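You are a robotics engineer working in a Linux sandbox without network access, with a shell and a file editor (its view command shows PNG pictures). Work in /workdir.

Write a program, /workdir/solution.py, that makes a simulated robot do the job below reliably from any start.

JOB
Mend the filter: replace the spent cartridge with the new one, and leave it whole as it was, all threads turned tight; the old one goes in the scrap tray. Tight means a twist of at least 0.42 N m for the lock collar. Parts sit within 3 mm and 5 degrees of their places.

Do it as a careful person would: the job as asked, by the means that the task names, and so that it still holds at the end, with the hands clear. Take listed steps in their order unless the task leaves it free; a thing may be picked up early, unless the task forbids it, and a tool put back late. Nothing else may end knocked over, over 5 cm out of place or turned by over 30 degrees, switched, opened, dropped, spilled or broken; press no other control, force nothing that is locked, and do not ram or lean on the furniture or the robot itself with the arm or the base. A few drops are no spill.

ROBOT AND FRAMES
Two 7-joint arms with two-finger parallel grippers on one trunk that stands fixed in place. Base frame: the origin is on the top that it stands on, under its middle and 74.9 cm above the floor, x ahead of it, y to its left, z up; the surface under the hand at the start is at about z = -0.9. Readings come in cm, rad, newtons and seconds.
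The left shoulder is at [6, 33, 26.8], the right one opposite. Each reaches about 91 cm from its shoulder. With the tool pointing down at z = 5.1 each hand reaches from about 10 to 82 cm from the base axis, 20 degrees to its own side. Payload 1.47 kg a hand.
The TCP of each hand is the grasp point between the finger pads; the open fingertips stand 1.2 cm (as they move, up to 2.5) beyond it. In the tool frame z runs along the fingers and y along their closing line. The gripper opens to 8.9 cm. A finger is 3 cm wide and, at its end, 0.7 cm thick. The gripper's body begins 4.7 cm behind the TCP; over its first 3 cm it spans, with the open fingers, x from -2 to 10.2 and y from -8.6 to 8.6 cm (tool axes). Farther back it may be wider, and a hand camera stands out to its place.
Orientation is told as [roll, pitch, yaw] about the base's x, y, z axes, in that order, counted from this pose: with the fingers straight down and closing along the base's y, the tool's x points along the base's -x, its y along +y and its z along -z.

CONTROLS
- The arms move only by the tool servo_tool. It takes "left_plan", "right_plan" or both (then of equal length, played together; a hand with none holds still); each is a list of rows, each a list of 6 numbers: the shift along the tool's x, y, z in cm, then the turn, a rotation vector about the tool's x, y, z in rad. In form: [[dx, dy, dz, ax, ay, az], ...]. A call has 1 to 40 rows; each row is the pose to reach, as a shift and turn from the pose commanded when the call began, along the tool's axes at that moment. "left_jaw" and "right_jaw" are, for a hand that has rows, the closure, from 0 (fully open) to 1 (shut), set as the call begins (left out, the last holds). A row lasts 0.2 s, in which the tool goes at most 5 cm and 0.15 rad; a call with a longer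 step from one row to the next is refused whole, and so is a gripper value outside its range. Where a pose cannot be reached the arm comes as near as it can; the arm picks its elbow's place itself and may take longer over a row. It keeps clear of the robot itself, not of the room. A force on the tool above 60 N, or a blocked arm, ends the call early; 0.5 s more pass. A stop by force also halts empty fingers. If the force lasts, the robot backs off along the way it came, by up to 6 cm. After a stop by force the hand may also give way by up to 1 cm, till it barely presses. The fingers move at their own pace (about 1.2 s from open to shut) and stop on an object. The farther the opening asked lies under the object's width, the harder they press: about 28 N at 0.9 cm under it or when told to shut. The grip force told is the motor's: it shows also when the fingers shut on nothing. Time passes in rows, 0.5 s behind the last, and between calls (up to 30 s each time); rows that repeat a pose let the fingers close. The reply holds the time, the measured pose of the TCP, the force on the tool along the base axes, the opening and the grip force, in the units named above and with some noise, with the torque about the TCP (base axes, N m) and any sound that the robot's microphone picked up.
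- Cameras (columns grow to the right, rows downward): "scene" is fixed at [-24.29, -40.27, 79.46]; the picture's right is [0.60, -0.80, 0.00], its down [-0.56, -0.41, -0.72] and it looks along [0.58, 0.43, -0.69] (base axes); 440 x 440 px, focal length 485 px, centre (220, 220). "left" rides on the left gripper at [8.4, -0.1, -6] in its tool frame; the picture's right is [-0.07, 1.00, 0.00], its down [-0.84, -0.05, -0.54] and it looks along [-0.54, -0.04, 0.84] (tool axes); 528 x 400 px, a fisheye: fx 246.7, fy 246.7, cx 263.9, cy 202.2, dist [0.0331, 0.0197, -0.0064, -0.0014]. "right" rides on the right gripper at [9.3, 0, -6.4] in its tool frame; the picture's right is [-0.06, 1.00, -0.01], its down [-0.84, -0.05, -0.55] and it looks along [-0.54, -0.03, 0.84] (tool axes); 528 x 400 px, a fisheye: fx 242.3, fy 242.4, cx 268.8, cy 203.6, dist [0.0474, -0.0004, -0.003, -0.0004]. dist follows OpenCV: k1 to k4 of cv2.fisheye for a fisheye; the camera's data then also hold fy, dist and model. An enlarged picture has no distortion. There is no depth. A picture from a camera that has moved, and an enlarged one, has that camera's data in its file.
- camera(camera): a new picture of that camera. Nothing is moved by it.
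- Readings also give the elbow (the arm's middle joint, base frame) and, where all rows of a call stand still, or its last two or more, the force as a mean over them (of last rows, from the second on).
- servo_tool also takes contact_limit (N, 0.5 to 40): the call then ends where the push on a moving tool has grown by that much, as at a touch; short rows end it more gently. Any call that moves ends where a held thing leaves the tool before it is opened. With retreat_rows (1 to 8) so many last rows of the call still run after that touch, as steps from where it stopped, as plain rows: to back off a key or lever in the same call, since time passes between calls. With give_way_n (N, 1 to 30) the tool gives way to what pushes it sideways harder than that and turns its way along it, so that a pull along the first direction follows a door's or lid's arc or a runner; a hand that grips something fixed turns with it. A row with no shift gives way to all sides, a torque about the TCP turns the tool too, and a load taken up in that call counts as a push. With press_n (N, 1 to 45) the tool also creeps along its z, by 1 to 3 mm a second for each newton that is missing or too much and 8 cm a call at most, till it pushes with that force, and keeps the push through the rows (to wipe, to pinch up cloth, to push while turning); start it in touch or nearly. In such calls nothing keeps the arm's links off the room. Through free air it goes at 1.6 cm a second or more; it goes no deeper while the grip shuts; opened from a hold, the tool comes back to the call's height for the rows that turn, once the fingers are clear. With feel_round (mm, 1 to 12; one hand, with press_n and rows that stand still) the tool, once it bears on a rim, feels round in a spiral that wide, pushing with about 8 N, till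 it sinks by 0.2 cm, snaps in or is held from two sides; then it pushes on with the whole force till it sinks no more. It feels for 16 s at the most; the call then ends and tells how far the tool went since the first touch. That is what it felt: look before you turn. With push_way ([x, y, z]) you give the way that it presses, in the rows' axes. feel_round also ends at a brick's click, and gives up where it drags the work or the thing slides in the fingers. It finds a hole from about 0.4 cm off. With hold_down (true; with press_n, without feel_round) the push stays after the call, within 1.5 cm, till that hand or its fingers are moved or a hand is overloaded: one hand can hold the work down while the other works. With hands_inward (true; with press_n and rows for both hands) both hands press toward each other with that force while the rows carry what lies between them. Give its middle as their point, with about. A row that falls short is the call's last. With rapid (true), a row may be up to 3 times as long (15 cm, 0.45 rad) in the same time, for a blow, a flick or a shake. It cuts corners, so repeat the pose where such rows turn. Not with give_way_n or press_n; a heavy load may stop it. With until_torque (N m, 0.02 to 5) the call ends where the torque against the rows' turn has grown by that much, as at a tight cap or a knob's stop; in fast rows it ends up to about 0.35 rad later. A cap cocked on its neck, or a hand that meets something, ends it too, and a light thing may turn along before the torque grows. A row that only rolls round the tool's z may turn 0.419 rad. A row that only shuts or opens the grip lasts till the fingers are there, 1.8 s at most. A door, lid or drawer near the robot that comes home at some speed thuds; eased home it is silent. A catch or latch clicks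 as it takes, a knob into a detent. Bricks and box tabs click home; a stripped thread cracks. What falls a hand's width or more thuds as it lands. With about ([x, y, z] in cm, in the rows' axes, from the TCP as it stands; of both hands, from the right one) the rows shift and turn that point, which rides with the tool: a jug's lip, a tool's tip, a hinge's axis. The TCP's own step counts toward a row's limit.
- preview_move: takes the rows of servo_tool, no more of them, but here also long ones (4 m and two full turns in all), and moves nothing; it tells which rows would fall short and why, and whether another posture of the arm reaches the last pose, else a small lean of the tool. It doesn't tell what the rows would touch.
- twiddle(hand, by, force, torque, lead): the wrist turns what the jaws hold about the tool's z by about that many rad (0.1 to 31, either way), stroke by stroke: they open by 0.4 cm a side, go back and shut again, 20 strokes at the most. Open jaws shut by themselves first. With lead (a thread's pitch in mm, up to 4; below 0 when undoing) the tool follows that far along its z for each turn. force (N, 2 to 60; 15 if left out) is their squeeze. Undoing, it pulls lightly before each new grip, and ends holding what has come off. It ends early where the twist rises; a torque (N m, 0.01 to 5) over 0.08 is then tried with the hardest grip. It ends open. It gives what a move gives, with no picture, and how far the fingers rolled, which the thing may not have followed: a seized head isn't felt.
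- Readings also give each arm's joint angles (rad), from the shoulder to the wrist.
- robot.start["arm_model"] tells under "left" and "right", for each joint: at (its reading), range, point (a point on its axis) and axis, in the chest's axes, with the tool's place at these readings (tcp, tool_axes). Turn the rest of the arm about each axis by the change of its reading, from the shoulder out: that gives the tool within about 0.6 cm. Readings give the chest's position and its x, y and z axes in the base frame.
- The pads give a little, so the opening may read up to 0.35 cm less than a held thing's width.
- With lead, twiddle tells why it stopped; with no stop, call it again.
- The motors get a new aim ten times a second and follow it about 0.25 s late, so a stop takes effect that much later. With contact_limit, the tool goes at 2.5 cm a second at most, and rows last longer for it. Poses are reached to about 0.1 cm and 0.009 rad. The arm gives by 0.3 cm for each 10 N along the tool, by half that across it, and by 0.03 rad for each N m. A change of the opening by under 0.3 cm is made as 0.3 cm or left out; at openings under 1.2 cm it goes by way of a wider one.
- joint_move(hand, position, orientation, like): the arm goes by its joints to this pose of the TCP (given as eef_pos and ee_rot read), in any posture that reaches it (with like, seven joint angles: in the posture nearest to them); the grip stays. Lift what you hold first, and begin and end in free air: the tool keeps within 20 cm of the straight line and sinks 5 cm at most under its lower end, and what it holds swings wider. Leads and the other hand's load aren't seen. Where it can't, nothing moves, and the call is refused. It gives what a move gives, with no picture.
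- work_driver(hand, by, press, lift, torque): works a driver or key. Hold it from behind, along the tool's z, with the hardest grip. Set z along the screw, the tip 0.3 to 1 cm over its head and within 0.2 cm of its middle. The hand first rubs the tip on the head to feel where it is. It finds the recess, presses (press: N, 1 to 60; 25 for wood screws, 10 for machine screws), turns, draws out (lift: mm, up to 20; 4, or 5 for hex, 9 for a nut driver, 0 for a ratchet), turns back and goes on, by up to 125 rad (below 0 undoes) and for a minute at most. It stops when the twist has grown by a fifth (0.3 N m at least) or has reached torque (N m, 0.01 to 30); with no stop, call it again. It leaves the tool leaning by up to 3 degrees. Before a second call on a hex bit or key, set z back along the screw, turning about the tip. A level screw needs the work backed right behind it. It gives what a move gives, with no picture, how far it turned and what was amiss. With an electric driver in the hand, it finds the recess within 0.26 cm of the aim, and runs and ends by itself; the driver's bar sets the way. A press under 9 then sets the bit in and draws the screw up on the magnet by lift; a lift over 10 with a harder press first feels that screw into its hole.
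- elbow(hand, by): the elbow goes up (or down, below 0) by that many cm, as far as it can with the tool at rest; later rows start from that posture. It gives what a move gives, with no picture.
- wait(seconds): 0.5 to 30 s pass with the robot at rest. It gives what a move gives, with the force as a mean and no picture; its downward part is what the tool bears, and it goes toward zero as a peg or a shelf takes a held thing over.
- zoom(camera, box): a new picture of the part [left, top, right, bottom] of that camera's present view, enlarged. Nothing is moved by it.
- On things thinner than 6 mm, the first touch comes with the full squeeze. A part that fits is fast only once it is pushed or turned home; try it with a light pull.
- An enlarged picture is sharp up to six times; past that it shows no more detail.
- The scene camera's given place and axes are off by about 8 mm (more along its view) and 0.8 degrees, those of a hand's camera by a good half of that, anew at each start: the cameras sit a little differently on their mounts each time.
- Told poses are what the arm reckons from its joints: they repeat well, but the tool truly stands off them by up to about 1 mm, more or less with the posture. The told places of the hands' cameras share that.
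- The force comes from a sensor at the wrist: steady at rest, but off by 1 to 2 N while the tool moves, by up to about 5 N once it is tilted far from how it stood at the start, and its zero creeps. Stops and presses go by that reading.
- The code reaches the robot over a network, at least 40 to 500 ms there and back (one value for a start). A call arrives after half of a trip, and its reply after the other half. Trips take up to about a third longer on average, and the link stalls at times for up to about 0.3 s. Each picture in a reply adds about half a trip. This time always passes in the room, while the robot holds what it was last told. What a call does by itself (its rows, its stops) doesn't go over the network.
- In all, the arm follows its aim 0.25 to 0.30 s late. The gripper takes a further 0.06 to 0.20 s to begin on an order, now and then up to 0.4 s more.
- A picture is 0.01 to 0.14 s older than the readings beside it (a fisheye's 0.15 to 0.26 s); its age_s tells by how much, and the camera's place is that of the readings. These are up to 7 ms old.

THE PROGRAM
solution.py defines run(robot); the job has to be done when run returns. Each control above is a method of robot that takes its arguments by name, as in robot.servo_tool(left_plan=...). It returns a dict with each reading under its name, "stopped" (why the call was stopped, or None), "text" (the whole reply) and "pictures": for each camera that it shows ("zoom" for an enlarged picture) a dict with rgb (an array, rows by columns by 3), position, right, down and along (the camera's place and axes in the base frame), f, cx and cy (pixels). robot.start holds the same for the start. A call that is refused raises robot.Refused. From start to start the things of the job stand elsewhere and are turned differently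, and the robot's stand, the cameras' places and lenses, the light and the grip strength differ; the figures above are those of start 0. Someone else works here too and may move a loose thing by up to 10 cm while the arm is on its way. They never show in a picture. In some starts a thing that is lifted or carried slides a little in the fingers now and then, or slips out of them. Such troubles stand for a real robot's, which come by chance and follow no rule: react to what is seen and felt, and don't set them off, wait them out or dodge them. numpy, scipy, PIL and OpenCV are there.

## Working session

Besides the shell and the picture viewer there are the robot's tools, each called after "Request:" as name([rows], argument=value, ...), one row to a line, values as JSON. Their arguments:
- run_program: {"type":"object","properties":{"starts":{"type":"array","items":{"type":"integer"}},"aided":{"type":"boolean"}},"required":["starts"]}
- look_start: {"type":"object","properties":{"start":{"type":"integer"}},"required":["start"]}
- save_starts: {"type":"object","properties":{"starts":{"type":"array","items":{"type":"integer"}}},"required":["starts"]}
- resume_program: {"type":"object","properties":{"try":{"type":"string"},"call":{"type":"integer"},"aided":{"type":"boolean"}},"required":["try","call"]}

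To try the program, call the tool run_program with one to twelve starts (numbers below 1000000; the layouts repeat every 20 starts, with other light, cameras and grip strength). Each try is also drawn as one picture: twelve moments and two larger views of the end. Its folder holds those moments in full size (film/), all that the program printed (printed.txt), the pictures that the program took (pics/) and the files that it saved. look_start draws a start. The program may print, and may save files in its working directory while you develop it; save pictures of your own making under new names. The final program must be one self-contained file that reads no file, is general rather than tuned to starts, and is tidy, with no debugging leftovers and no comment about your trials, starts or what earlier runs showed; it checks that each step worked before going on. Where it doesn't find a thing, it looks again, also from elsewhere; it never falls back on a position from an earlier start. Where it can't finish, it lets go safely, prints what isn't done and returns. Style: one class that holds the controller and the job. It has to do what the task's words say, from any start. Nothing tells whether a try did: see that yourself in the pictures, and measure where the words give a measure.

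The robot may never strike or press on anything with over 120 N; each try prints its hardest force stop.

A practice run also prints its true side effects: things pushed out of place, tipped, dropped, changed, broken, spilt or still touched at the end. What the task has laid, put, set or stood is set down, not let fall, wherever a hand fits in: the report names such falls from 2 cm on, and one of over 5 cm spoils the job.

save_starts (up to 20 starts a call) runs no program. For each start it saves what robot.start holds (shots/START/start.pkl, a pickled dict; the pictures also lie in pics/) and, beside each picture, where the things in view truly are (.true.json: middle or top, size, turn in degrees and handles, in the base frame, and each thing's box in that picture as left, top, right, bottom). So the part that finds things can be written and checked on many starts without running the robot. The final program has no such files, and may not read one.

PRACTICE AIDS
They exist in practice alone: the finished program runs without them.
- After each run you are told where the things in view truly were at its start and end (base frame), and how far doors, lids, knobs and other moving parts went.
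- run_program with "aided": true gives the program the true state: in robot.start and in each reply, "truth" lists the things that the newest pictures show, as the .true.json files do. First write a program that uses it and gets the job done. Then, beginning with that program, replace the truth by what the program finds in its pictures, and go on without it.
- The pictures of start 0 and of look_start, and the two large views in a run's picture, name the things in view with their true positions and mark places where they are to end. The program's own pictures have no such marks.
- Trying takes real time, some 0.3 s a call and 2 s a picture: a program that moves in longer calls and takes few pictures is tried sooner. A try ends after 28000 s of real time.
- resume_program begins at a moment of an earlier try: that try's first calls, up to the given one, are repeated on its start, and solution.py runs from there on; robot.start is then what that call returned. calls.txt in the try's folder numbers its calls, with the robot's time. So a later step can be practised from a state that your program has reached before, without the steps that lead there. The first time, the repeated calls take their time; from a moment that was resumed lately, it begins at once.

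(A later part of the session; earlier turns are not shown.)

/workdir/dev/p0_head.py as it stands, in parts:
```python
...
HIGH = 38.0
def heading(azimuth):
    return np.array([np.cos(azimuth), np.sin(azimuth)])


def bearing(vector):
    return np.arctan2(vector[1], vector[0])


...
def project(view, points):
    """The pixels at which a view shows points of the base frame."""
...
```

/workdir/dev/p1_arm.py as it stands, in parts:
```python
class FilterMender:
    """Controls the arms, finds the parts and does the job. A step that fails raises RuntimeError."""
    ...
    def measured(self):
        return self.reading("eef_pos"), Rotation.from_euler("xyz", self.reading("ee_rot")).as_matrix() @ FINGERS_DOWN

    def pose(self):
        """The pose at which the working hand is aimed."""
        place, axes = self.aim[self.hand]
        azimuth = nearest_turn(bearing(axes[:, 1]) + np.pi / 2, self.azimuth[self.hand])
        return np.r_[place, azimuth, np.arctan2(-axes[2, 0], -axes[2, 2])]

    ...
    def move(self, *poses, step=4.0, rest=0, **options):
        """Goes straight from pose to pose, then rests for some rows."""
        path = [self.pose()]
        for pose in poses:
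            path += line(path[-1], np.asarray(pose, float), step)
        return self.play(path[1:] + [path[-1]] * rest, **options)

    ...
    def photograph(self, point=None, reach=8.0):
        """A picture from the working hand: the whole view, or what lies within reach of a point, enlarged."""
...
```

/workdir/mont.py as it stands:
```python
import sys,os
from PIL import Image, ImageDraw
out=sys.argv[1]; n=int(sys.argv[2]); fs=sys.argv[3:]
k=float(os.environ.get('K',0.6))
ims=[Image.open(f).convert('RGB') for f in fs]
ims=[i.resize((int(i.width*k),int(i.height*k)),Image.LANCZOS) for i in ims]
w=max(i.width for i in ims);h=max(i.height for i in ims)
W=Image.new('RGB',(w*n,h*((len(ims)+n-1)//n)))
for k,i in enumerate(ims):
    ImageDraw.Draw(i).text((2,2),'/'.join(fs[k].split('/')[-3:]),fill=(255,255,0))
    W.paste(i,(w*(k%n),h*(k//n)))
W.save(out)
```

Request:
run_program(starts=[14,7,18], aided=true)

```text
start 14: the program ran to its end; ended at 59 s after 26 calls; force stops 0; side effects: none; picture: runs/012_start14/film.png
truly, at the start (base frame, cm): new cartridge middle [26.4, -28.7, 3.6], turned 150.0 degrees; filter bowl middle [32.9, -8.3, 9.4], turned -93.0 degrees; lock collar middle [32.9, -8.3, 4.3], turned -93.0 degrees; scrap top [23.6, 6.7, -0.3], turned -120.0 degrees; leaflet middle [68.6, -18.9, 13.3], turned -92.0 degrees; scrap tray middle [23.6, 6.7, 0.7], turned -120.0 degrees
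truly, at the end (base frame, cm): new cartridge middle [26.4, -28.7, 3.6], turned 150.0 degrees; filter bowl middle [32.9, -8.3, 9.4], turned -93.0 degrees; lock collar middle [32.9, -8.3, 4.3], turned -93.0 degrees; scrap top [23.6, 6.7, -0.3], turned -120.0 degrees; scrap tray middle [23.6, 6.7, 0.7], turned -120.0 degrees; leaflet middle [68.6, -18.9, 13.3], turned -92.0 degrees
{'left': np.float64(-3.1415926535897922), 'right': np.float64(-3.1435926535897925)}
True [ 0.229 -0.698 -0.6    2.068 -0.374  1.67  -2.299]
True [-0.131 -0.661  0.328  2.143  0.201  1.628  0.143]
True [ 0.688 -0.677 -0.117  2.185 -0.073  1.63  -2.311]
True [ 0.817 -0.33   0.052  1.939  0.016  1.532 -2.234]
True [ 0.911  0.138  0.19   1.442 -0.026  1.566 -2.201]
True [ 0.717 -0.367  0.021  2.342  0.012  1.169 -2.168] [-0.05 -0.05 -0.03]
True [ 0.627 -0.262  0.237  2.3    0.07   1.098 -1.075] [0.0097374  0.01219947 0.01      ]
True [ 0.429 -0.567  0.241  2.48   0.14   1.218 -0.319] [ 0.00804984 -0.00336545 -0.03      ]
True [ 0.234 -0.223  0.609  2.229  0.141  1.105  0.967] [-0.05055216  0.03219529  0.03      ]
True [ 0.166 -0.761  0.545  2.552  0.38   1.29   1.667] [ 0.00631269 -0.04113796 -0.02      ]
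True [ 0.04  -0.293  0.073  2.52   0.564  1.121  1.007] [ 0.04170695 -0.06553097 -0.04      ]
True [ 0.    -1.012  0.171  2.827  0.147  1.325  1.356]
stopped in row 17 (right hand): the force on the tool changed by as much as was asked; the commanded pose now lies on the row's line, as far along as the tool got [32.93 -8.28 16.82] [4.4, 14.4] 2.42 [-0.1  0.7  0.8]

start 7: the program ran to its end; ended at 40 s after 26 calls; force stops 0; side effects: none; picture: runs/012_start7/film.png
truly, at the start (base frame, cm): new cartridge middle [28.4, -0.7, 3.4], turned 67.0 degrees; filter bowl middle [20.7, 5.5, 9.0], turned -92.0 degrees; lock collar middle [20.7, 5.5, 4.1], turned -92.0 degrees; scrap top [26.1, 22.4, -0.3], turned -52.0 degrees; leaflet middle [49.2, -5.8, 11.5], turned -88.0 degrees; scrap tray middle [26.1, 22.4, 0.8], turned -52.0 degrees
truly, at the end (base frame, cm): new cartridge middle [28.4, -0.7, 3.4], turned 67.0 degrees; filter bowl middle [20.7, 5.5, 9.0], turned -92.0 degrees; lock collar middle [20.7, 5.5, 4.1], turned -92.0 degrees; scrap top [26.1, 22.4, -0.3], turned -52.0 degrees; scrap tray middle [26.1, 22.4, 0.8], turned -52.0 degrees; leaflet middle [49.2, -5.8, 11.5], turned -88.0 degrees
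{'left': np.float64(3.1395926535897933), 'right': np.float64(3.141592653589793)}
True [-0.7   -0.515 -0.014  2.086 -0.005  1.573  2.091]
True [ 0.038 -0.632  0.225  2.147  0.136  1.611 -2.574]
True [ 0.096 -0.696  0.248  2.176  0.154  1.646 -2.601]
True [ 0.147 -0.41   0.559  1.936  0.218  1.56  -2.435]
True [ 0.332  0.201  0.867  1.433 -0.154  1.581 -2.107]
True [ 0.264 -0.328  0.846  2.192  0.269  1.182 -1.923] [ 0.05 -0.04  0.02]
True [ 0.047 -0.093  1.211  2.07   0.098  1.108 -0.693] [ 0.0497374  -0.02780053  0.04      ]
True [ 0.112 -0.679  0.925  2.309  0.539  1.323 -0.129] [-0.03195016  0.05663455 -0.05      ]
True [-0.504 -0.702  1.468  1.95   0.717  1.347  0.939] [-0.01055216  0.04219529 -0.06      ]
True [-0.098 -1.073  1.042  2.299  0.864  1.578  1.803] [-0.00368731 -0.00113796  0.        ]
True [-0.22  -0.791  0.81   2.7    1.103  1.293  1.148] [-0.00829305 -0.02553097 -0.05      ]
True [-0.384 -0.7    1.148  2.3    0.674  1.248  1.087]
stopped in row 18 (right hand): the force on the tool changed by as much as was asked; the commanded pose now lies on the row's line, as far along as the tool got [20.74  5.5  16.27] [4.2, 13.8] 2.469999999999999 [ 0.1 -0.5  0.7]

start 18: the program ran to its end; ended at 39 s after 26 calls; force stops 0; side effects: none; picture: runs/012_start18/film.png
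truly, at the start (base frame, cm): new cartridge middle [13.5, -3.2, 3.7], turned 137.0 degrees; filter bowl middle [20.4, -0.3, 9.6], turned -94.0 degrees; lock collar middle [20.4, -0.3, 4.4], turned -94.0 degrees; scrap top [34.9, 10.3, -0.2], turned -85.0 degrees; leaflet middle [53.8, -1.1, 11.8], turned -101.0 degrees; scrap tray middle [34.9, 10.3, 0.8], turned -85.0 degrees
truly, at the end (base frame, cm): new cartridge middle [13.5, -3.2, 3.7], turned 137.0 degrees; filter bowl middle [20.4, -0.3, 9.6], turned -94.0 degrees; lock collar middle [20.4, -0.3, 4.4], turned -94.0 degrees; scrap top [34.9, 10.3, -0.2], turned -85.0 degrees; scrap tray middle [34.9, 10.3, 0.8], turned -85.0 degrees; leaflet middle [53.8, -1.1, 11.8], turned -101.0 degrees
{'left': np.float64(-3.1435926535897925), 'right': np.float64(3.141592653589793)}
True [ 0.545 -0.864 -0.719  2.04  -0.538  1.787 -2.101]
True [ 0.836 -0.648 -0.286  2.143 -0.173  1.623 -2.204]
True [ 0.873 -0.698 -0.229  2.183 -0.148  1.642 -2.211]
True [ 1.011 -0.328 -0.103  1.936 -0.031  1.534 -2.187]
True [ 1.079e+00  1.310e-01  2.000e-03  1.447e+00  2.000e-03  1.562e+00
 -2.218e+00]
True [ 1.126 -0.398  0.028  2.367  0.009  1.171 -1.758] [ 0.01 -0.03  0.04]
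True [ 1.009 -0.225  0.234  2.267  0.054  1.094 -0.691] [-0.0002626  -0.00780053  0.01      ]
True [ 0.871 -0.6    0.267  2.498  0.164  1.229  0.133] [ 0.05804984 -0.06336545 -0.02      ]
True [ 0.613 -0.183  0.59   2.199  0.113  1.101  1.346] [ 0.04944784 -0.00780471 -0.02      ]
True [ 0.616 -0.719  0.593  2.513  0.394  1.276  2.166] [-0.04368731  0.01886204  0.05      ]
True [ 0.548 -0.707 -0.028  2.855  0.572  0.993  1.414] [-0.03829305 -0.11553097 -0.02      ]
True [ 0.592 -0.696  0.637  2.58   0.426  1.189  2.236]
stopped in row 16 (right hand): the force on the tool changed by as much as was asked; the commanded pose now lies on the row's line, as far along as the tool got [20.41 -0.29 17.02] [4.5, 14.6] 2.42 [0.5 0.4 0.3]
```

```bash
cd /workdir; ls runs; K=0.6 python3 mont.py pics/m.png 5 $(ls runs/*_start7/pics/*.png | tail -10)
```

```text
002_start6
003_start13
004_start5
005_start5
006_start5
007_start5
008_start5
009_start5
010_start5
011_start5
012_start14
012_start18
012_start7
```

View /workdir/pics/m.png

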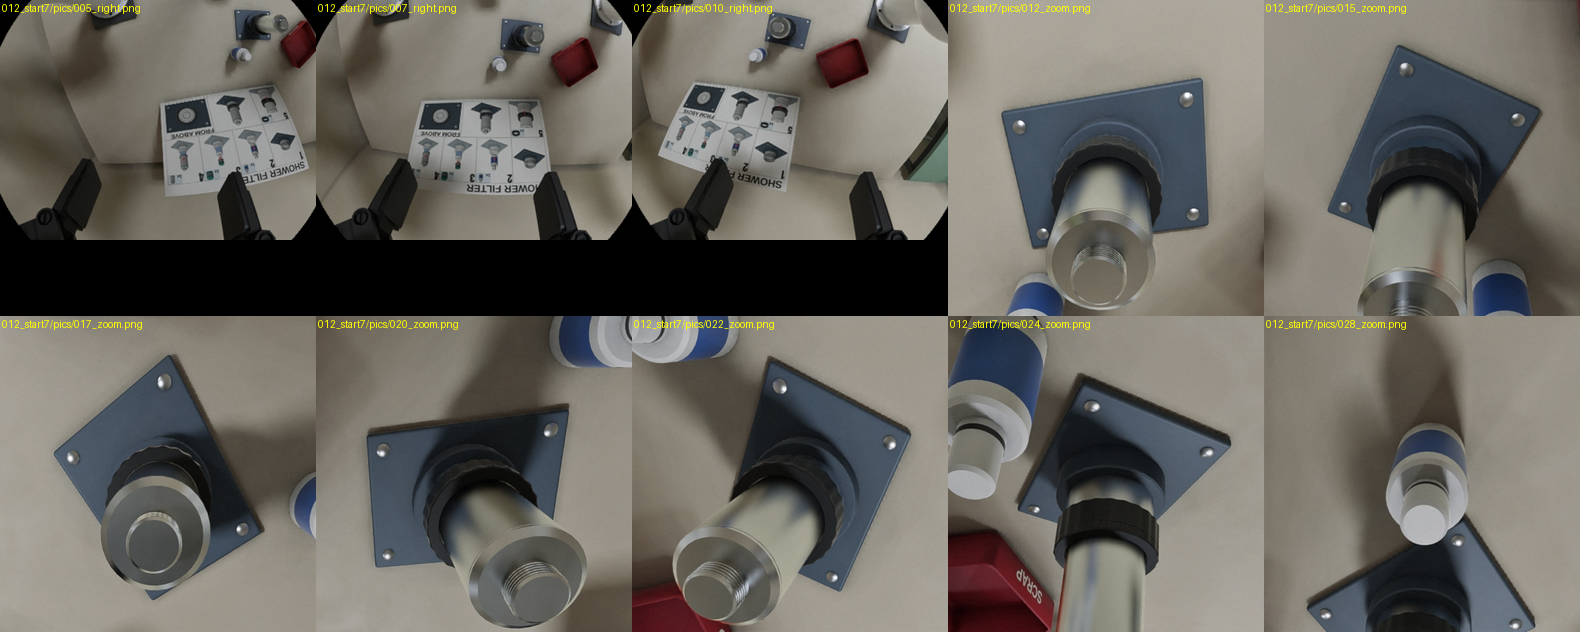

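```bash
cd /workdir
cat > dev/c1.py <<'E'
    def dump(self, view):
        self.views.append(view)

def run(robot):
    import pickle
    m=FilterMender(robot); m.views=[]
    T={t['name']:t for t in robot.start['truth']}
    m.hand='left'; p=m.pose(); p[2]=max(p[2],HIGH)
    ok=[m.move(p,[30,54,HIGH,-2.0 if p[3]<0 else 2.8,0])]
    m.hand='right'; p=m.pose(); p[2]=HIGH
    ok+=[m.move(p,[33,-22,HIGH,0.0 if p[3]<0 else 2.8,0])]
    for q in ([28,-22,HIGH,2.9,0],[25,-5,HIGH,3.1,0],[25,12,HIGH,3.3,0]):
        ok+=[m.move(q,rest=2)]; m.photograph()
    T.update({t['name']:t for t in m.state['truth']})
    c=np.array(T['lock collar']['centre']); c[2]=0
    for az,along,across,z,lean in ((2.9,0,0,25,0),(1.9,6,0,23,0),(0.9,-3,0,27,0),(-0.2,-2,7,23,0),(-1.2,0,-8,24,0),(-1.2,12,0,18,0.5)):
        xy=c[:2]+along*heading(az)+across*heading(az+np.pi/2)
        ok+=[m.move([*xy,z,az,lean],rest=2)]; m.photograph(c,9)
    n=np.array(T['new cartridge']['centre'])
    az=bearing(n[:2]-c[:2]); az=max(az,-1.3)
    m.move([*xy,23,-1.2,0])
    ok+=[m.move([*(n[:2]+2*heading(az)),20,az,0],rest=2)]; m.photograph(n,8)
    m.move([*c[:2],21,-1.0,0],gap=0,rest=3)
    m.move([*c[:2],14,-1.0,0],step=0.3,contact_limit=3); print(all(ok), round(m.measured()[0][2]-T['filter bowl']['foot_top_z'][1],2))
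    pickle.dump((m.views,T,m.measured()),open('views.pkl','wb'))
    m.move([*c[:2],25,-1.0,0])
E
cat dev/p0_head.py dev/p1_arm.py dev/c1.py > solution.py
```

```text
(no output)
```

Request:
run_program(starts=[20,21,22,23,24,25,26,27,28,29], aided=true)

```text
start 20: the program ran to its end; ended at 46 s after 26 calls; force stops 0; side effects: none; picture: runs/013_start20/film.png
truly, at the start (base frame, cm): new cartridge middle [22.2, -19.1, 3.7], turned -70.0 degrees; filter bowl middle [20.7, -5.0, 9.7], turned -104.0 degrees; lock collar middle [20.7, -5.0, 4.4], turned -104.0 degrees; scrap top [37.9, 16.5, -0.5], turned -76.0 degrees; scrap tray middle [37.9, 16.5, 0.6], turned -76.0 degrees; leaflet middle [46.2, -24.3, 12.6], turned -115.0 degrees
truly, at the end (base frame, cm): new cartridge middle [22.2, -19.1, 3.7], turned -70.0 degrees; filter bowl middle [20.7, -5.0, 9.7], turned -104.0 degrees; lock collar middle [20.7, -5.0, 4.4], turned -104.0 degrees; scrap top [37.9, 16.5, -0.5], turned -76.0 degrees; leaflet middle [46.2, -24.3, 12.6], turned -115.0 degrees; scrap tray middle [37.9, 16.5, 0.6], turned -76.0 degrees
True 2.46

start 21: the program ran to its end; ended at 36 s after 26 calls; force stops 0; side effects: none; picture: runs/013_start21/film.png
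truly, at the start (base frame, cm): new cartridge middle [25.8, -5.4, 3.7], turned 171.0 degrees; filter bowl middle [24.1, 2.9, 9.2], turned -84.0 degrees; lock collar middle [24.1, 2.9, 4.3], turned -84.0 degrees; scrap top [25.6, 22.2, 0.0], turned -104.0 degrees; leaflet middle [50.4, 3.7, 12.6], turned -97.0 degrees; scrap tray middle [25.6, 22.2, 1.1], turned -104.0 degrees
truly, at the end (base frame, cm): new cartridge middle [25.8, -5.4, 3.7], turned 171.0 degrees; filter bowl middle [24.1, 2.9, 9.2], turned -84.0 degrees; lock collar middle [24.1, 2.9, 4.3], turned -84.0 degrees; scrap top [25.6, 22.2, 0.0], turned -104.0 degrees; leaflet middle [50.4, 3.7, 12.6], turned -97.0 degrees; scrap tray middle [25.6, 22.2, 1.1], turned -104.0 degrees
True 2.51

start 22: the program ran to its end; ended at 49 s after 26 calls; force stops 0; side effects: none; picture: runs/013_start22/film.png
truly, at the start (base frame, cm): new cartridge middle [26.8, -25.0, 3.3], turned 132.0 degrees; filter bowl middle [22.9, -4.0, 8.7], turned -85.0 degrees; lock collar middle [22.9, -4.0, 3.9], turned -85.0 degrees; scrap top [12.7, 6.8, -0.4], turned -87.0 degrees; leaflet middle [53.4, -10.4, 12.3], turned -103.0 degrees; scrap tray middle [12.7, 6.8, 0.7], turned -87.0 degrees
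truly, at the end (base frame, cm): new cartridge middle [26.8, -25.0, 3.3], turned 132.0 degrees; filter bowl middle [22.9, -4.0, 8.7], turned -85.0 degrees; lock collar middle [22.9, -4.0, 3.9], turned -85.0 degrees; scrap top [12.7, 6.8, -0.4], turned -87.0 degrees; scrap tray middle [12.7, 6.8, 0.7], turned -87.0 degrees; leaflet middle [53.4, -10.4, 12.3], turned -103.0 degrees
True 2.44

start 23: the program ran to its end; ended at 46 s after 26 calls; force stops 0; side effects: none; picture: runs/013_start23/film.png
truly, at the start (base frame, cm): new cartridge middle [34.9, -2.4, 4.1], turned 44.0 degrees; filter bowl middle [35.4, -11.5, 10.2], turned -80.0 degrees; lock collar middle [35.4, -11.5, 4.8], turned -80.0 degrees; scrap top [26.8, 11.4, -0.1], turned -106.0 degrees; scrap tray middle [26.8, 11.4, 1.0], turned -106.0 degrees; leaflet middle [66.2, -5.9, 12.9], turned -63.0 degrees
truly, at the end (base frame, cm): new cartridge middle [34.9, -2.4, 4.1], turned 44.0 degrees; filter bowl middle [35.4, -11.5, 10.3], turned -80.0 degrees; lock collar middle [35.4, -11.5, 4.8], turned -80.0 degrees; scrap top [26.8, 11.4, -0.1], turned -106.0 degrees; scrap tray middle [26.8, 11.4, 1.0], turned -106.0 degrees; leaflet middle [66.2, -5.9, 12.9], turned -63.0 degrees
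True 2.41

start 24: the program ran to its end; ended at 34 s after 26 calls; force stops 0; side effects: none; picture: runs/013_start24/film.png
truly, at the start (base frame, cm): new cartridge middle [30.1, -12.3, 4.1], turned 24.0 degrees; filter bowl middle [28.6, -1.1, 10.2], turned -98.0 degrees; lock collar middle [28.6, -1.1, 4.8], turned -98.0 degrees; scrap top [27.3, 19.9, 0.0], turned -55.0 degrees; leaflet middle [49.2, -15.4, 13.2], turned -110.0 degrees; scrap tray middle [27.3, 19.9, 1.0], turned -55.0 degrees
truly, at the end (base frame, cm): new cartridge middle [30.1, -12.3, 4.1], turned 24.0 degrees; filter bowl middle [28.6, -1.1, 10.2], turned -98.0 degrees; lock collar middle [28.6, -1.1, 4.8], turned -98.0 degrees; scrap top [27.3, 19.9, 0.0], turned -55.0 degrees; leaflet middle [49.2, -15.4, 13.2], turned -110.0 degrees; scrap tray middle [27.3, 19.9, 1.0], turned -55.0 degrees
True 2.37

start 25: the program ran to its end; ended at 37 s after 26 calls; force stops 0; side effects: none; picture: runs/013_start25/film.png
truly, at the start (base frame, cm): new cartridge middle [43.8, -22.7, 4.2], turned 73.0 degrees; filter bowl middle [28.1, 0.6, 10.1], turned -76.0 degrees; lock collar middle [28.1, 0.6, 4.9], turned -76.0 degrees; scrap top [31.9, 15.5, 0.1], turned -79.0 degrees; leaflet middle [58.3, 6.5, 14.1], turned -63.0 degrees; scrap tray middle [31.9, 15.5, 1.2], turned -79.0 degrees
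truly, at the end (base frame, cm): new cartridge middle [43.8, -22.7, 4.2], turned 73.0 degrees; filter bowl middle [28.1, 0.6, 10.1], turned -76.0 degrees; lock collar middle [28.1, 0.6, 4.9], turned -76.0 degrees; scrap top [31.9, 15.5, 0.1], turned -79.0 degrees; scrap tray middle [31.9, 15.5, 1.2], turned -79.0 degrees; leaflet middle [58.3, 6.5, 14.1], turned -63.0 degrees
True 2.42

start 26: the program ran to its end; ended at 41 s after 26 calls; force stops 0; side effects: none; picture: runs/013_start26/film.png
truly, at the start (base frame, cm): new cartridge middle [19.1, -5.2, 3.2], turned -146.0 degrees; filter bowl middle [29.4, 10.0, 8.8], turned -87.0 degrees; lock collar middle [29.4, 10.0, 3.9], turned -87.0 degrees; scrap top [29.0, 32.7, -0.6], turned -85.0 degrees; leaflet middle [59.6, 11.6, 12.0], turned -76.0 degrees; scrap tray middle [29.0, 32.7, 0.6], turned -85.0 degrees
truly, at the end (base frame, cm): new cartridge middle [19.1, -5.2, 3.2], turned -146.0 degrees; filter bowl middle [29.4, 10.0, 8.8], turned -87.0 degrees; lock collar middle [29.4, 10.0, 3.9], turned -87.0 degrees; scrap top [29.0, 32.7, -0.6], turned -85.0 degrees; scrap tray middle [29.0, 32.7, 0.6], turned -85.0 degrees; leaflet middle [59.6, 11.6, 12.0], turned -76.0 degrees
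True 2.48

start 27: the program ran to its end; ended at 44 s after 26 calls; force stops 0; side effects: none; picture: runs/013_start27/film.png
truly, at the start (base frame, cm): new cartridge middle [28.4, -0.7, 3.4], turned 67.0 degrees; filter bowl middle [20.7, 5.5, 9.0], turned -92.0 degrees; lock collar middle [20.7, 5.5, 4.1], turned -92.0 degrees; scrap top [26.1, 22.4, -0.3], turned -52.0 degrees; leaflet middle [49.2, -5.8, 11.5], turned -88.0 degrees; scrap tray middle [26.1, 22.4, 0.8], turned -52.0 degrees
truly, at the end (base frame, cm): new cartridge middle [28.4, -0.7, 3.4], turned 67.0 degrees; filter bowl middle [20.7, 5.5, 9.0], turned -92.0 degrees; lock collar middle [20.7, 5.5, 4.1], turned -92.0 degrees; scrap top [26.1, 22.4, -0.3], turned -52.0 degrees; scrap tray middle [26.1, 22.4, 0.8], turned -52.0 degrees; leaflet middle [49.2, -5.8, 11.5], turned -88.0 degrees
False 2.46

start 28: the program ran to its end; ended at 45 s after 26 calls; force stops 0; side effects: none; picture: runs/013_start28/film.png
truly, at the start (base frame, cm): new cartridge middle [39.5, -7.2, 3.6], turned 115.0 degrees; filter bowl middle [27.3, 13.2, 9.2], turned -79.0 degrees; lock collar middle [27.3, 13.2, 4.2], turned -79.0 degrees; scrap top [23.6, 32.7, -0.2], turned -97.0 degrees; leaflet middle [60.8, 8.3, 13.0], turned -70.0 degrees; scrap tray middle [23.6, 32.7, 0.9], turned -97.0 degrees
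truly, at the end (base frame, cm): new cartridge middle [39.5, -7.2, 3.6], turned 115.0 degrees; filter bowl middle [27.3, 13.2, 9.2], turned -79.0 degrees; lock collar middle [27.3, 13.2, 4.2], turned -79.0 degrees; scrap top [23.6, 32.7, -0.2], turned -97.0 degrees; scrap tray middle [23.6, 32.7, 0.9], turned -97.0 degrees; leaflet middle [60.8, 8.3, 13.0], turned -70.0 degrees
True 2.47

start 29: the program ran to its end; ended at 39 s after 26 calls; force stops 0; side effects: none; picture: runs/013_start29/film.png
truly, at the start (base frame, cm): new cartridge middle [33.3, -17.9, 3.9], turned -5.0 degrees; filter bowl middle [30.8, -8.4, 10.1], turned -94.0 degrees; lock collar middle [30.8, -8.4, 4.7], turned -94.0 degrees; scrap top [28.9, 8.7, -0.3], turned -70.0 degrees; scrap tray middle [28.9, 8.7, 0.7], turned -70.0 degrees; leaflet middle [56.9, -20.2, 12.8], turned -96.0 degrees
truly, at the end (base frame, cm): new cartridge middle [33.3, -17.9, 3.9], turned -5.0 degrees; filter bowl middle [30.8, -8.4, 10.1], turned -94.0 degrees; lock collar middle [30.8, -8.4, 4.7], turned -94.0 degrees; scrap top [28.9, 8.7, -0.3], turned -70.0 degrees; scrap tray middle [28.9, 8.7, 0.7], turned -70.0 degrees; leaflet middle [56.9, -20.2, 12.8], turned -96.0 degrees
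True 2.47
```

Request:
run_program(starts=[30,31,32,33,34,35,36,37,38,39], aided=true)

```text
start 30: the program ran to its end; ended at 41 s after 26 calls; force stops 0; side effects: none; picture: runs/014_start30/film.png
truly, at the start (base frame, cm): new cartridge middle [37.8, -8.8, 4.6], turned 22.0 degrees; filter bowl middle [31.0, -3.4, 10.9], turned -94.0 degrees; lock collar middle [31.0, -3.4, 5.3], turned -94.0 degrees; scrap top [35.1, 24.6, 0.2], turned -62.0 degrees; leaflet middle [62.1, -15.4, 13.5], turned -91.0 degrees; scrap tray middle [35.1, 24.6, 1.4], turned -62.0 degrees
truly, at the end (base frame, cm): new cartridge middle [37.8, -8.8, 4.6], turned 22.0 degrees; filter bowl middle [31.0, -3.4, 10.9], turned -94.0 degrees; lock collar middle [31.0, -3.4, 5.3], turned -94.0 degrees; scrap top [35.1, 24.6, 0.2], turned -62.0 degrees; leaflet middle [62.1, -15.4, 13.5], turned -91.0 degrees; scrap tray middle [35.1, 24.6, 1.4], turned -62.0 degrees
True 2.41

start 31: the program ran to its end; ended at 38 s after 26 calls; force stops 0; side effects: none; picture: runs/014_start31/film.png
truly, at the start (base frame, cm): new cartridge middle [39.1, -3.8, 4.5], turned -116.0 degrees; filter bowl middle [29.2, 8.4, 10.5], turned -83.0 degrees; lock collar middle [29.2, 8.4, 5.2], turned -83.0 degrees; scrap top [27.2, 33.2, 0.3], turned -82.0 degrees; leaflet middle [56.4, 15.4, 12.9], turned -84.0 degrees; scrap tray middle [27.2, 33.2, 1.4], turned -82.0 degrees
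truly, at the end (base frame, cm): new cartridge middle [39.1, -3.8, 4.5], turned -116.0 degrees; filter bowl middle [29.2, 8.4, 10.5], turned -83.0 degrees; lock collar middle [29.2, 8.4, 5.2], turned -83.0 degrees; scrap top [27.2, 33.2, 0.3], turned -82.0 degrees; leaflet middle [56.4, 15.4, 12.9], turned -84.0 degrees; scrap tray middle [27.2, 33.2, 1.4], turned -82.0 degrees
True 2.44

start 32: the program ran to its end; ended at 35 s after 26 calls; force stops 0; side effects: none; picture: runs/014_start32/film.png
truly, at the start (base frame, cm): new cartridge middle [42.3, -13.2, 4.3], turned 95.0 degrees; filter bowl middle [33.7, -2.7, 10.4], turned -83.0 degrees; lock collar middle [33.7, -2.7, 5.0], turned -83.0 degrees; scrap top [25.2, 15.3, 0.2], turned -68.0 degrees; scrap tray middle [25.2, 15.3, 1.3], turned -68.0 degrees; leaflet middle [65.9, 5.9, 13.0], turned -75.0 degrees
truly, at the end (base frame, cm): new cartridge middle [42.3, -13.2, 4.3], turned 95.0 degrees; filter bowl middle [33.7, -2.7, 10.4], turned -83.0 degrees; lock collar middle [33.7, -2.7, 5.0], turned -83.0 degrees; scrap top [25.2, 15.3, 0.2], turned -68.0 degrees; scrap tray middle [25.2, 15.3, 1.3], turned -68.0 degrees; leaflet middle [65.9, 5.9, 13.0], turned -75.0 degrees
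True 2.46

start 33: the program ran to its end; ended at 44 s after 26 calls; force stops 0; side effects: none; picture: runs/014_start33/film.png
truly, at the start (base frame, cm): new cartridge middle [30.1, -14.1, 3.8], turned -160.0 degrees; filter bowl middle [31.4, 1.4, 9.5], turned -95.0 degrees; lock collar middle [31.4, 1.4, 4.5], turned -95.0 degrees; scrap top [31.6, 24.2, 0.0], turned -84.0 degrees; scrap tray middle [31.6, 24.2, 1.0], turned -84.0 degrees; leaflet middle [66.9, 7.2, 12.2], turned -88.0 degrees
truly, at the end (base frame, cm): new cartridge middle [30.1, -14.1, 3.8], turned -160.0 degrees; filter bowl middle [31.4, 1.4, 9.5], turned -95.0 degrees; lock collar middle [31.4, 1.4, 4.5], turned -95.0 degrees; scrap top [31.6, 24.2, 0.0], turned -84.0 degrees; scrap tray middle [31.6, 24.2, 1.0], turned -84.0 degrees; leaflet middle [66.9, 7.2, 12.2], turned -88.0 degrees
True 2.54

start 34: the program ran to its end; ended at 46 s after 26 calls; force stops 0; side effects: none; picture: runs/014_start34/film.png
truly, at the start (base frame, cm): new cartridge middle [26.4, -28.7, 3.6], turned 150.0 degrees; filter bowl middle [32.9, -8.3, 9.4], turned -93.0 degrees; lock collar middle [32.9, -8.3, 4.3], turned -93.0 degrees; scrap top [23.6, 6.7, -0.3], turned -120.0 degrees; scrap tray middle [23.6, 6.7, 0.7], turned -120.0 degrees; leaflet middle [68.6, -18.9, 13.3], turned -92.0 degrees
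truly, at the end (base frame, cm): new cartridge middle [26.4, -28.7, 3.6], turned 150.0 degrees; filter bowl middle [32.9, -8.3, 9.4], turned -93.0 degrees; lock collar middle [32.9, -8.3, 4.3], turned -93.0 degrees; scrap top [23.6, 6.7, -0.3], turned -120.0 degrees; scrap tray middle [23.6, 6.7, 0.7], turned -120.0 degrees; leaflet middle [68.6, -18.9, 13.3], turned -92.0 degrees
True 2.39

start 35: the program ran to its end; ended at 36 s after 26 calls; force stops 0; side effects: none; picture: runs/014_start35/film.png
truly, at the start (base frame, cm): new cartridge middle [29.5, -17.9, 3.9], turned -71.0 degrees; filter bowl middle [26.9, -9.7, 9.7], turned -75.0 degrees; lock collar middle [26.9, -9.7, 4.6], turned -75.0 degrees; scrap top [19.5, 12.0, -0.1], turned -81.0 degrees; leaflet middle [56.3, -3.0, 13.4], turned -65.0 degrees; scrap tray middle [19.5, 12.0, 1.0], turned -81.0 degrees
truly, at the end (base frame, cm): new cartridge middle [29.5, -17.9, 3.9], turned -71.0 degrees; filter bowl middle [26.9, -9.7, 9.7], turned -75.0 degrees; lock collar middle [26.9, -9.7, 4.6], turned -75.0 degrees; scrap top [19.5, 12.0, -0.1], turned -81.0 degrees; scrap tray middle [19.5, 12.0, 1.0], turned -81.0 degrees; leaflet middle [56.3, -3.0, 13.4], turned -65.0 degrees
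True 2.46

start 36: the program ran to its end; ended at 42 s after 26 calls; force stops 0; side effects: none; picture: runs/014_start36/film.png
truly, at the start (base frame, cm): new cartridge middle [39.9, 3.0, 4.5], turned 24.0 degrees; filter bowl middle [32.2, 1.5, 10.8], turned -100.0 degrees; lock collar middle [32.2, 1.5, 5.3], turned -100.0 degrees; scrap top [37.0, 23.8, 0.2], turned -73.0 degrees; leaflet middle [58.2, -15.0, 12.5], turned -107.0 degrees; scrap tray middle [37.0, 23.8, 1.3], turned -73.0 degrees
truly, at the end (base frame, cm): new cartridge middle [39.9, 3.0, 4.5], turned 24.0 degrees; filter bowl middle [32.2, 1.5, 10.8], turned -100.0 degrees; lock collar middle [32.2, 1.5, 5.3], turned -100.0 degrees; scrap top [37.0, 23.8, 0.2], turned -73.0 degrees; scrap tray middle [37.0, 23.8, 1.3], turned -73.0 degrees; leaflet middle [58.2, -15.0, 12.5], turned -107.0 degrees
False 2.43

start 37: the program ran to its end; ended at 36 s after 26 calls; force stops 0; side effects: none; picture: runs/014_start37/film.png
truly, at the start (base frame, cm): new cartridge middle [17.6, -16.1, 3.5], turned -148.0 degrees; filter bowl middle [29.1, -3.7, 9.2], turned -96.0 degrees; lock collar middle [29.1, -3.7, 4.2], turned -96.0 degrees; scrap top [31.8, 12.8, -0.3], turned -93.0 degrees; leaflet middle [58.2, -9.5, 13.2], turned -110.0 degrees; scrap tray middle [31.8, 12.8, 0.7], turned -93.0 degrees
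truly, at the end (base frame, cm): new cartridge middle [17.6, -16.1, 3.5], turned -148.0 degrees; filter bowl middle [29.1, -3.7, 9.2], turned -96.0 degrees; lock collar middle [29.1, -3.7, 4.2], turned -96.0 degrees; scrap top [31.8, 12.8, -0.3], turned -93.0 degrees; scrap tray middle [31.8, 12.8, 0.7], turned -93.0 degrees; leaflet middle [58.2, -9.5, 13.2], turned -110.0 degrees
True 2.47

start 38: the program ran to its end; ended at 39 s after 26 calls; force stops 0; side effects: none; picture: runs/014_start38/film.png
truly, at the start (base frame, cm): new cartridge middle [13.5, -3.2, 3.7], turned 137.0 degrees; filter bowl middle [20.4, -0.3, 9.6], turned -94.0 degrees; lock collar middle [20.4, -0.3, 4.4], turned -94.0 degrees; scrap top [34.9, 10.3, -0.2], turned -85.0 degrees; leaflet middle [53.8, -1.1, 11.8], turned -101.0 degrees; scrap tray middle [34.9, 10.3, 0.8], turned -85.0 degrees
truly, at the end (base frame, cm): new cartridge middle [13.5, -3.2, 3.7], turned 137.0 degrees; filter bowl middle [20.4, -0.3, 9.6], turned -94.0 degrees; lock collar middle [20.4, -0.3, 4.4], turned -94.0 degrees; scrap top [34.9, 10.3, -0.2], turned -85.0 degrees; scrap tray middle [34.9, 10.3, 0.8], turned -85.0 degrees; leaflet middle [53.8, -1.1, 11.8], turned -101.0 degrees
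True 2.44

start 39: the program ran to its end; ended at 41 s after 26 calls; force stops 0; side effects: none; picture: runs/014_start39/film.png
truly, at the start (base frame, cm): new cartridge middle [30.3, -11.7, 3.6], turned 28.0 degrees; filter bowl middle [24.7, 0.8, 9.5], turned -99.0 degrees; lock collar middle [24.7, 0.8, 4.3], turned -99.0 degrees; scrap top [14.5, 13.4, -0.3], turned -105.0 degrees; leaflet middle [50.7, -13.9, 12.9], turned -98.0 degrees; scrap tray middle [14.5, 13.4, 0.8], turned -105.0 degrees
truly, at the end (base frame, cm): new cartridge middle [30.3, -11.7, 3.6], turned 28.0 degrees; filter bowl middle [24.7, 0.8, 9.5], turned -99.0 degrees; lock collar middle [24.7, 0.8, 4.3], turned -99.0 degrees; scrap top [14.5, 13.4, -0.3], turned -105.0 degrees; scrap tray middle [14.5, 13.4, 0.8], turned -105.0 degrees; leaflet middle [50.7, -13.9, 12.9], turned -98.0 degrees
True 2.4
```

```bash
cd /workdir
python3 - <<'E'
import pickle,glob,numpy as np,cv2
fs=sorted(glob.glob('runs/01[34]_*/views.pkl'))
ims=[cv2.resize(pickle.load(open(f,'rb'))[0][1]['rgb'][:290,50:480],None,fx=0.8,fy=0.8,interpolation=cv2.INTER_AREA) for f in fs]
cv2.imwrite('pics/m.png',np.vstack([np.hstack(ims[i:i+5]) for i in range(0,20,5)])[...,::-1])
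E
```

```text
(no output)
```

View /workdir/pics/m.png

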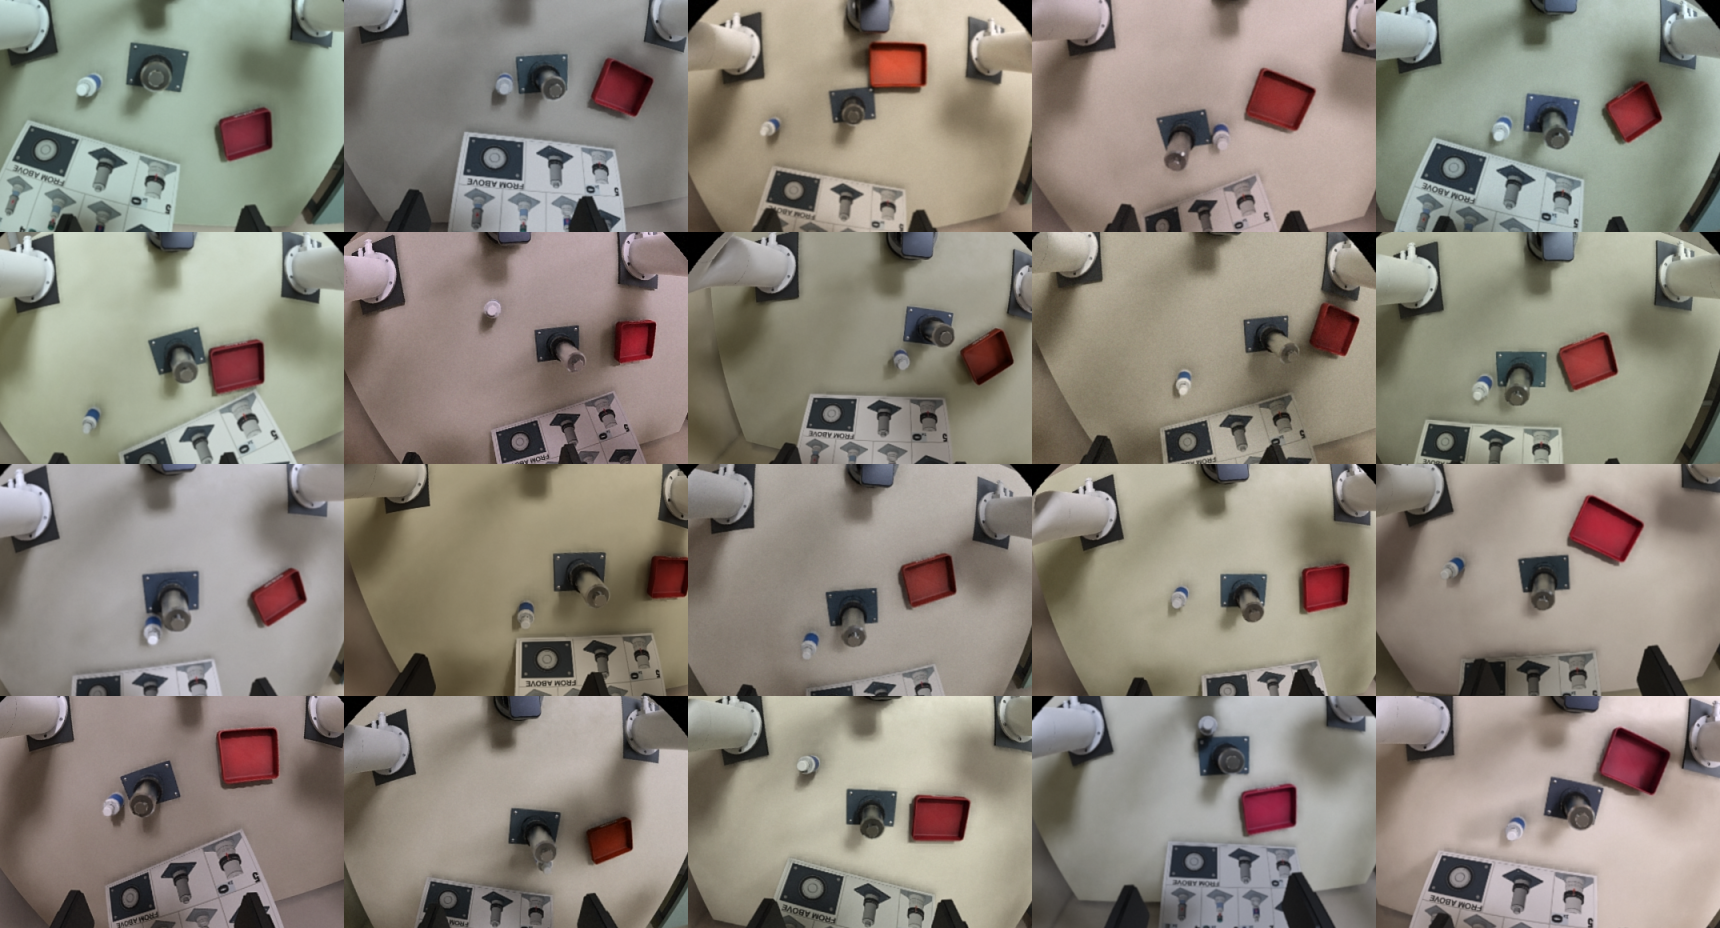

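```bash
cd /workdir; cat > dev/util.py <<'E'
import pickle,glob,numpy as np,cv2,sys,os
np.set_printoptions(precision=2, suppress=True, linewidth=220)
exec(open('/workdir/dev/p0_head.py').read())
def fix(v): return dict(v,position=v['told'][0],axes=v['told'][1])
def data():
    for f in sorted(glob.glob('/workdir/runs/01[34]_*/views.pkl')):
        V,T,touch=pickle.load(open(f,'rb')); yield int(f.split('start')[1].split('/')[0]),[fix(v) for v in V],T,touch
def rect(v,c,z,half,ppc,yaw=0):
    g=(np.arange(int(2*half*ppc))+0.5)/ppc-half; X,Y=np.meshgrid(g,g)
    P=np.c_[c[:2]+X.reshape(-1,1)*heading(yaw)+Y.reshape(-1,1)*heading(yaw+np.pi/2),np.full(X.size,z)]
    uv=project(v,P).reshape(*X.shape,2).astype(np.float32)
    return cv2.remap(v['rgb'],uv,None,cv2.INTER_LINEAR)
def grid(ims,n,out='/workdir/pics/m.png'):
    ims=list(ims)
    while len(ims)%n: ims.append(np.zeros_like(ims[0]))
    cv2.imwrite(out,np.vstack([np.hstack(ims[i:i+n]) for i in range(0,len(ims),n)])[...,::-1])
E
python3 - <<'E'
exec(open('/workdir/dev/util.py').read())
ims=[]
def px(v,P):
    u=project(v,np.array(P,float))[0].round().astype(int); return np.median(v['rgb'][u[1]-1:u[1]+2,u[0]-1:u[0]+2].reshape(-1,3),0)
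def f(p,t): l=np.log((p+8)/(t+8)); return np.array([l[0]-l[1],l[2]-l[1],l.mean()])
for s,V,T,_ in data():
    c=np.array(T['lock collar']['centre']); k=T['filter bowl']['size'][2]/10.2; z0=T['new cartridge']['foot_top_z'][0]; yaw=np.radians(T['lock collar']['yaw'])
    t=np.median(rect(V[1],np.array([25,0]),z0,15,2).reshape(-1,3),0)
    n=np.array(T['new cartridge']['centre']); d=V[9]['position']-n; d[2]=0; d/=np.linalg.norm(d)
    tz=np.median(V[9]['rgb'].reshape(-1,3),0)
    print(s,t,'z',f(tz,t),'plate',f(px(V[1],[c[0]-3.2,c[1]-3.2,z0+.6]),t),'tray',f(px(V[2],T['scrap']['top']),t),'blue',f(px(V[9],n+d*1.8*k-[0,0,1.3]),tz),'white',f(px(V[9],n+[0,0,4.4*k]),tz))
    if s%4==0: ims+= [rect(V[i],c,z0+0.65*k,6.5*k,25/k,yaw)[:324,:324] for i in (3,7)]
grid(ims,5)
E
```

```text
20 [153. 173. 156.] z [0.04 0.02 0.  ] plate [-0.14  0.15 -0.77] tray [ 1.07  0.33 -0.76] blue [-0.15  0.3  -0.84] white [-0.    0.1   0.34]
21 [132. 133. 131.] z [-0.08 -0.05  0.05] plate [-0.03  0.02  0.02] tray [ 1.17  0.21 -0.85] blue [-0.   -0.05 -0.29] white [-0.03  0.09  0.29]
22 [177. 157. 134.] z [-0.06 -0.02 -0.13] plate [-0.16  0.19 -0.88] tray [ 0.82 -0.24 -0.52] blue [-0.17  0.32 -0.84] white [-0.03  0.07  0.28]
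23 [178. 159. 152.] z [-0.07 -0.01 -0.03] plate [-0.21  0.19 -0.97] tray [ 0.84  0.01 -0.61] blue [-0.15  0.44 -0.69] white [-0.02  0.09  0.14]
24 [155. 169. 156.] z [ 0.11  0.01 -0.06] plate [-0.11  0.37 -0.58] tray [ 1.15  0.17 -0.81] blue [-0.27  0.44 -0.93] white [-0.01  0.08  0.3 ]
25 [169. 176. 155.] z [-0.03 -0.05 -0.  ] plate [-0.17  0.18 -0.84] tray [ 0.97  0.25 -0.73] blue [-0.19  0.36 -0.93] white [0.   0.13 0.08]
26 [156. 138. 135.] z [-0.14 -0.06  0.02] plate [-0.12  0.19 -0.94] tray [ 1.34  0.3  -0.83] blue [ 0.05 -0.02 -0.19] white [0.02 0.04 0.  ]
27 [137. 133. 117.] z [0.05 0.12 0.05] plate [-0.12  0.34 -0.48] tray [ 0.89 -0.16 -0.99] blue [-0.22  0.48 -1.  ] white [-0.02  0.11  0.22]
28 [162.  153.  134.5] z [-0.01 -0.03  0.05] plate [-0.14  0.2  -0.76] tray [ 0.96  0.02 -1.04] blue [-0.32  0.37 -0.86] white [-0.02  0.08  0.33]
29 [149. 147. 128.] z [0.01 0.07 0.05] plate [-0.31  0.16 -0.6 ] tray [ 0.91  0.09 -0.48] blue [-0.16  0.3  -1.01] white [-0.02  0.06  0.31]
30 [169. 167. 167.] z [ 0.02 -0.08 -0.1 ] plate [-0.16  0.26 -0.86] tray [ 0.96  0.08 -0.68] blue [-0.03  0.11 -0.59] white [-0.01  0.08  0.41]
31 [149. 138. 112.] z [0.05 0.08 0.02] plate [-0.11  0.23 -0.82] tray [ 1.11  0.07 -1.03] blue [-0.19  0.44 -1.02] white [-0.01  0.13  0.15]
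32 [149. 142. 133.] z [-0.06  0.03  0.09] plate [-0.27  0.2  -1.05] tray [ 0.78 -0.02 -0.57] blue [-0.33  0.39 -1.08] white [-0.05  0.07  0.18]
33 [178. 173. 155.] z [-0.03 -0.05 -0.12] plate [-0.23  0.23 -0.72] tray [ 1.35  0.32 -1.01] blue [-0.25  0.34 -1.11] white [-0.01  0.1   0.04]
34 [174. 162. 151.] z [-0.07  0.04 -0.01] plate [-0.24  0.17 -1.1 ] tray [ 1.26  0.35 -0.67] blue [-0.29  0.34 -1.18] white [-0.04  0.04  0.02]
35 [139. 122. 116.] z [-0.16 -0.12  0.09] plate [-0.16  0.23 -0.7 ] tray [ 0.86  0.16 -0.35] blue [-0.22  0.29 -0.58] white [-0.05  0.08  0.38]
36 [164.5 156.  146. ] z [-0.05 -0.05 -0.34] plate [-0.19  0.17 -1.12] tray [ 1.08 -0.63 -1.42] blue [-0.22  0.43 -0.61] white [-0.05  0.08  0.28]
37 [184. 180. 162.] z [ 0.02  0.04 -0.1 ] plate [-0.18  0.18 -0.99] tray [ 1.11  0.2  -0.95] blue [-0.15  0.24 -0.9 ] white [-0.04  0.07  0.14]
38 [162. 162. 161.] z [-0.07 -0.08 -0.26] plate [-0.27  0.23 -1.05] tray [ 1.28  0.53 -0.73] blue [-0.15  0.45 -0.8 ] white [-0.01  0.09  0.28]
39 [186. 173. 168.] z [-0.   -0.   -0.05] plate [-0.11  0.23 -0.87] tray [ 0.98  0.36 -0.84] blue [ 0.05 -0.06 -0.65] white [ 0.01  0.04 -0.28]
```

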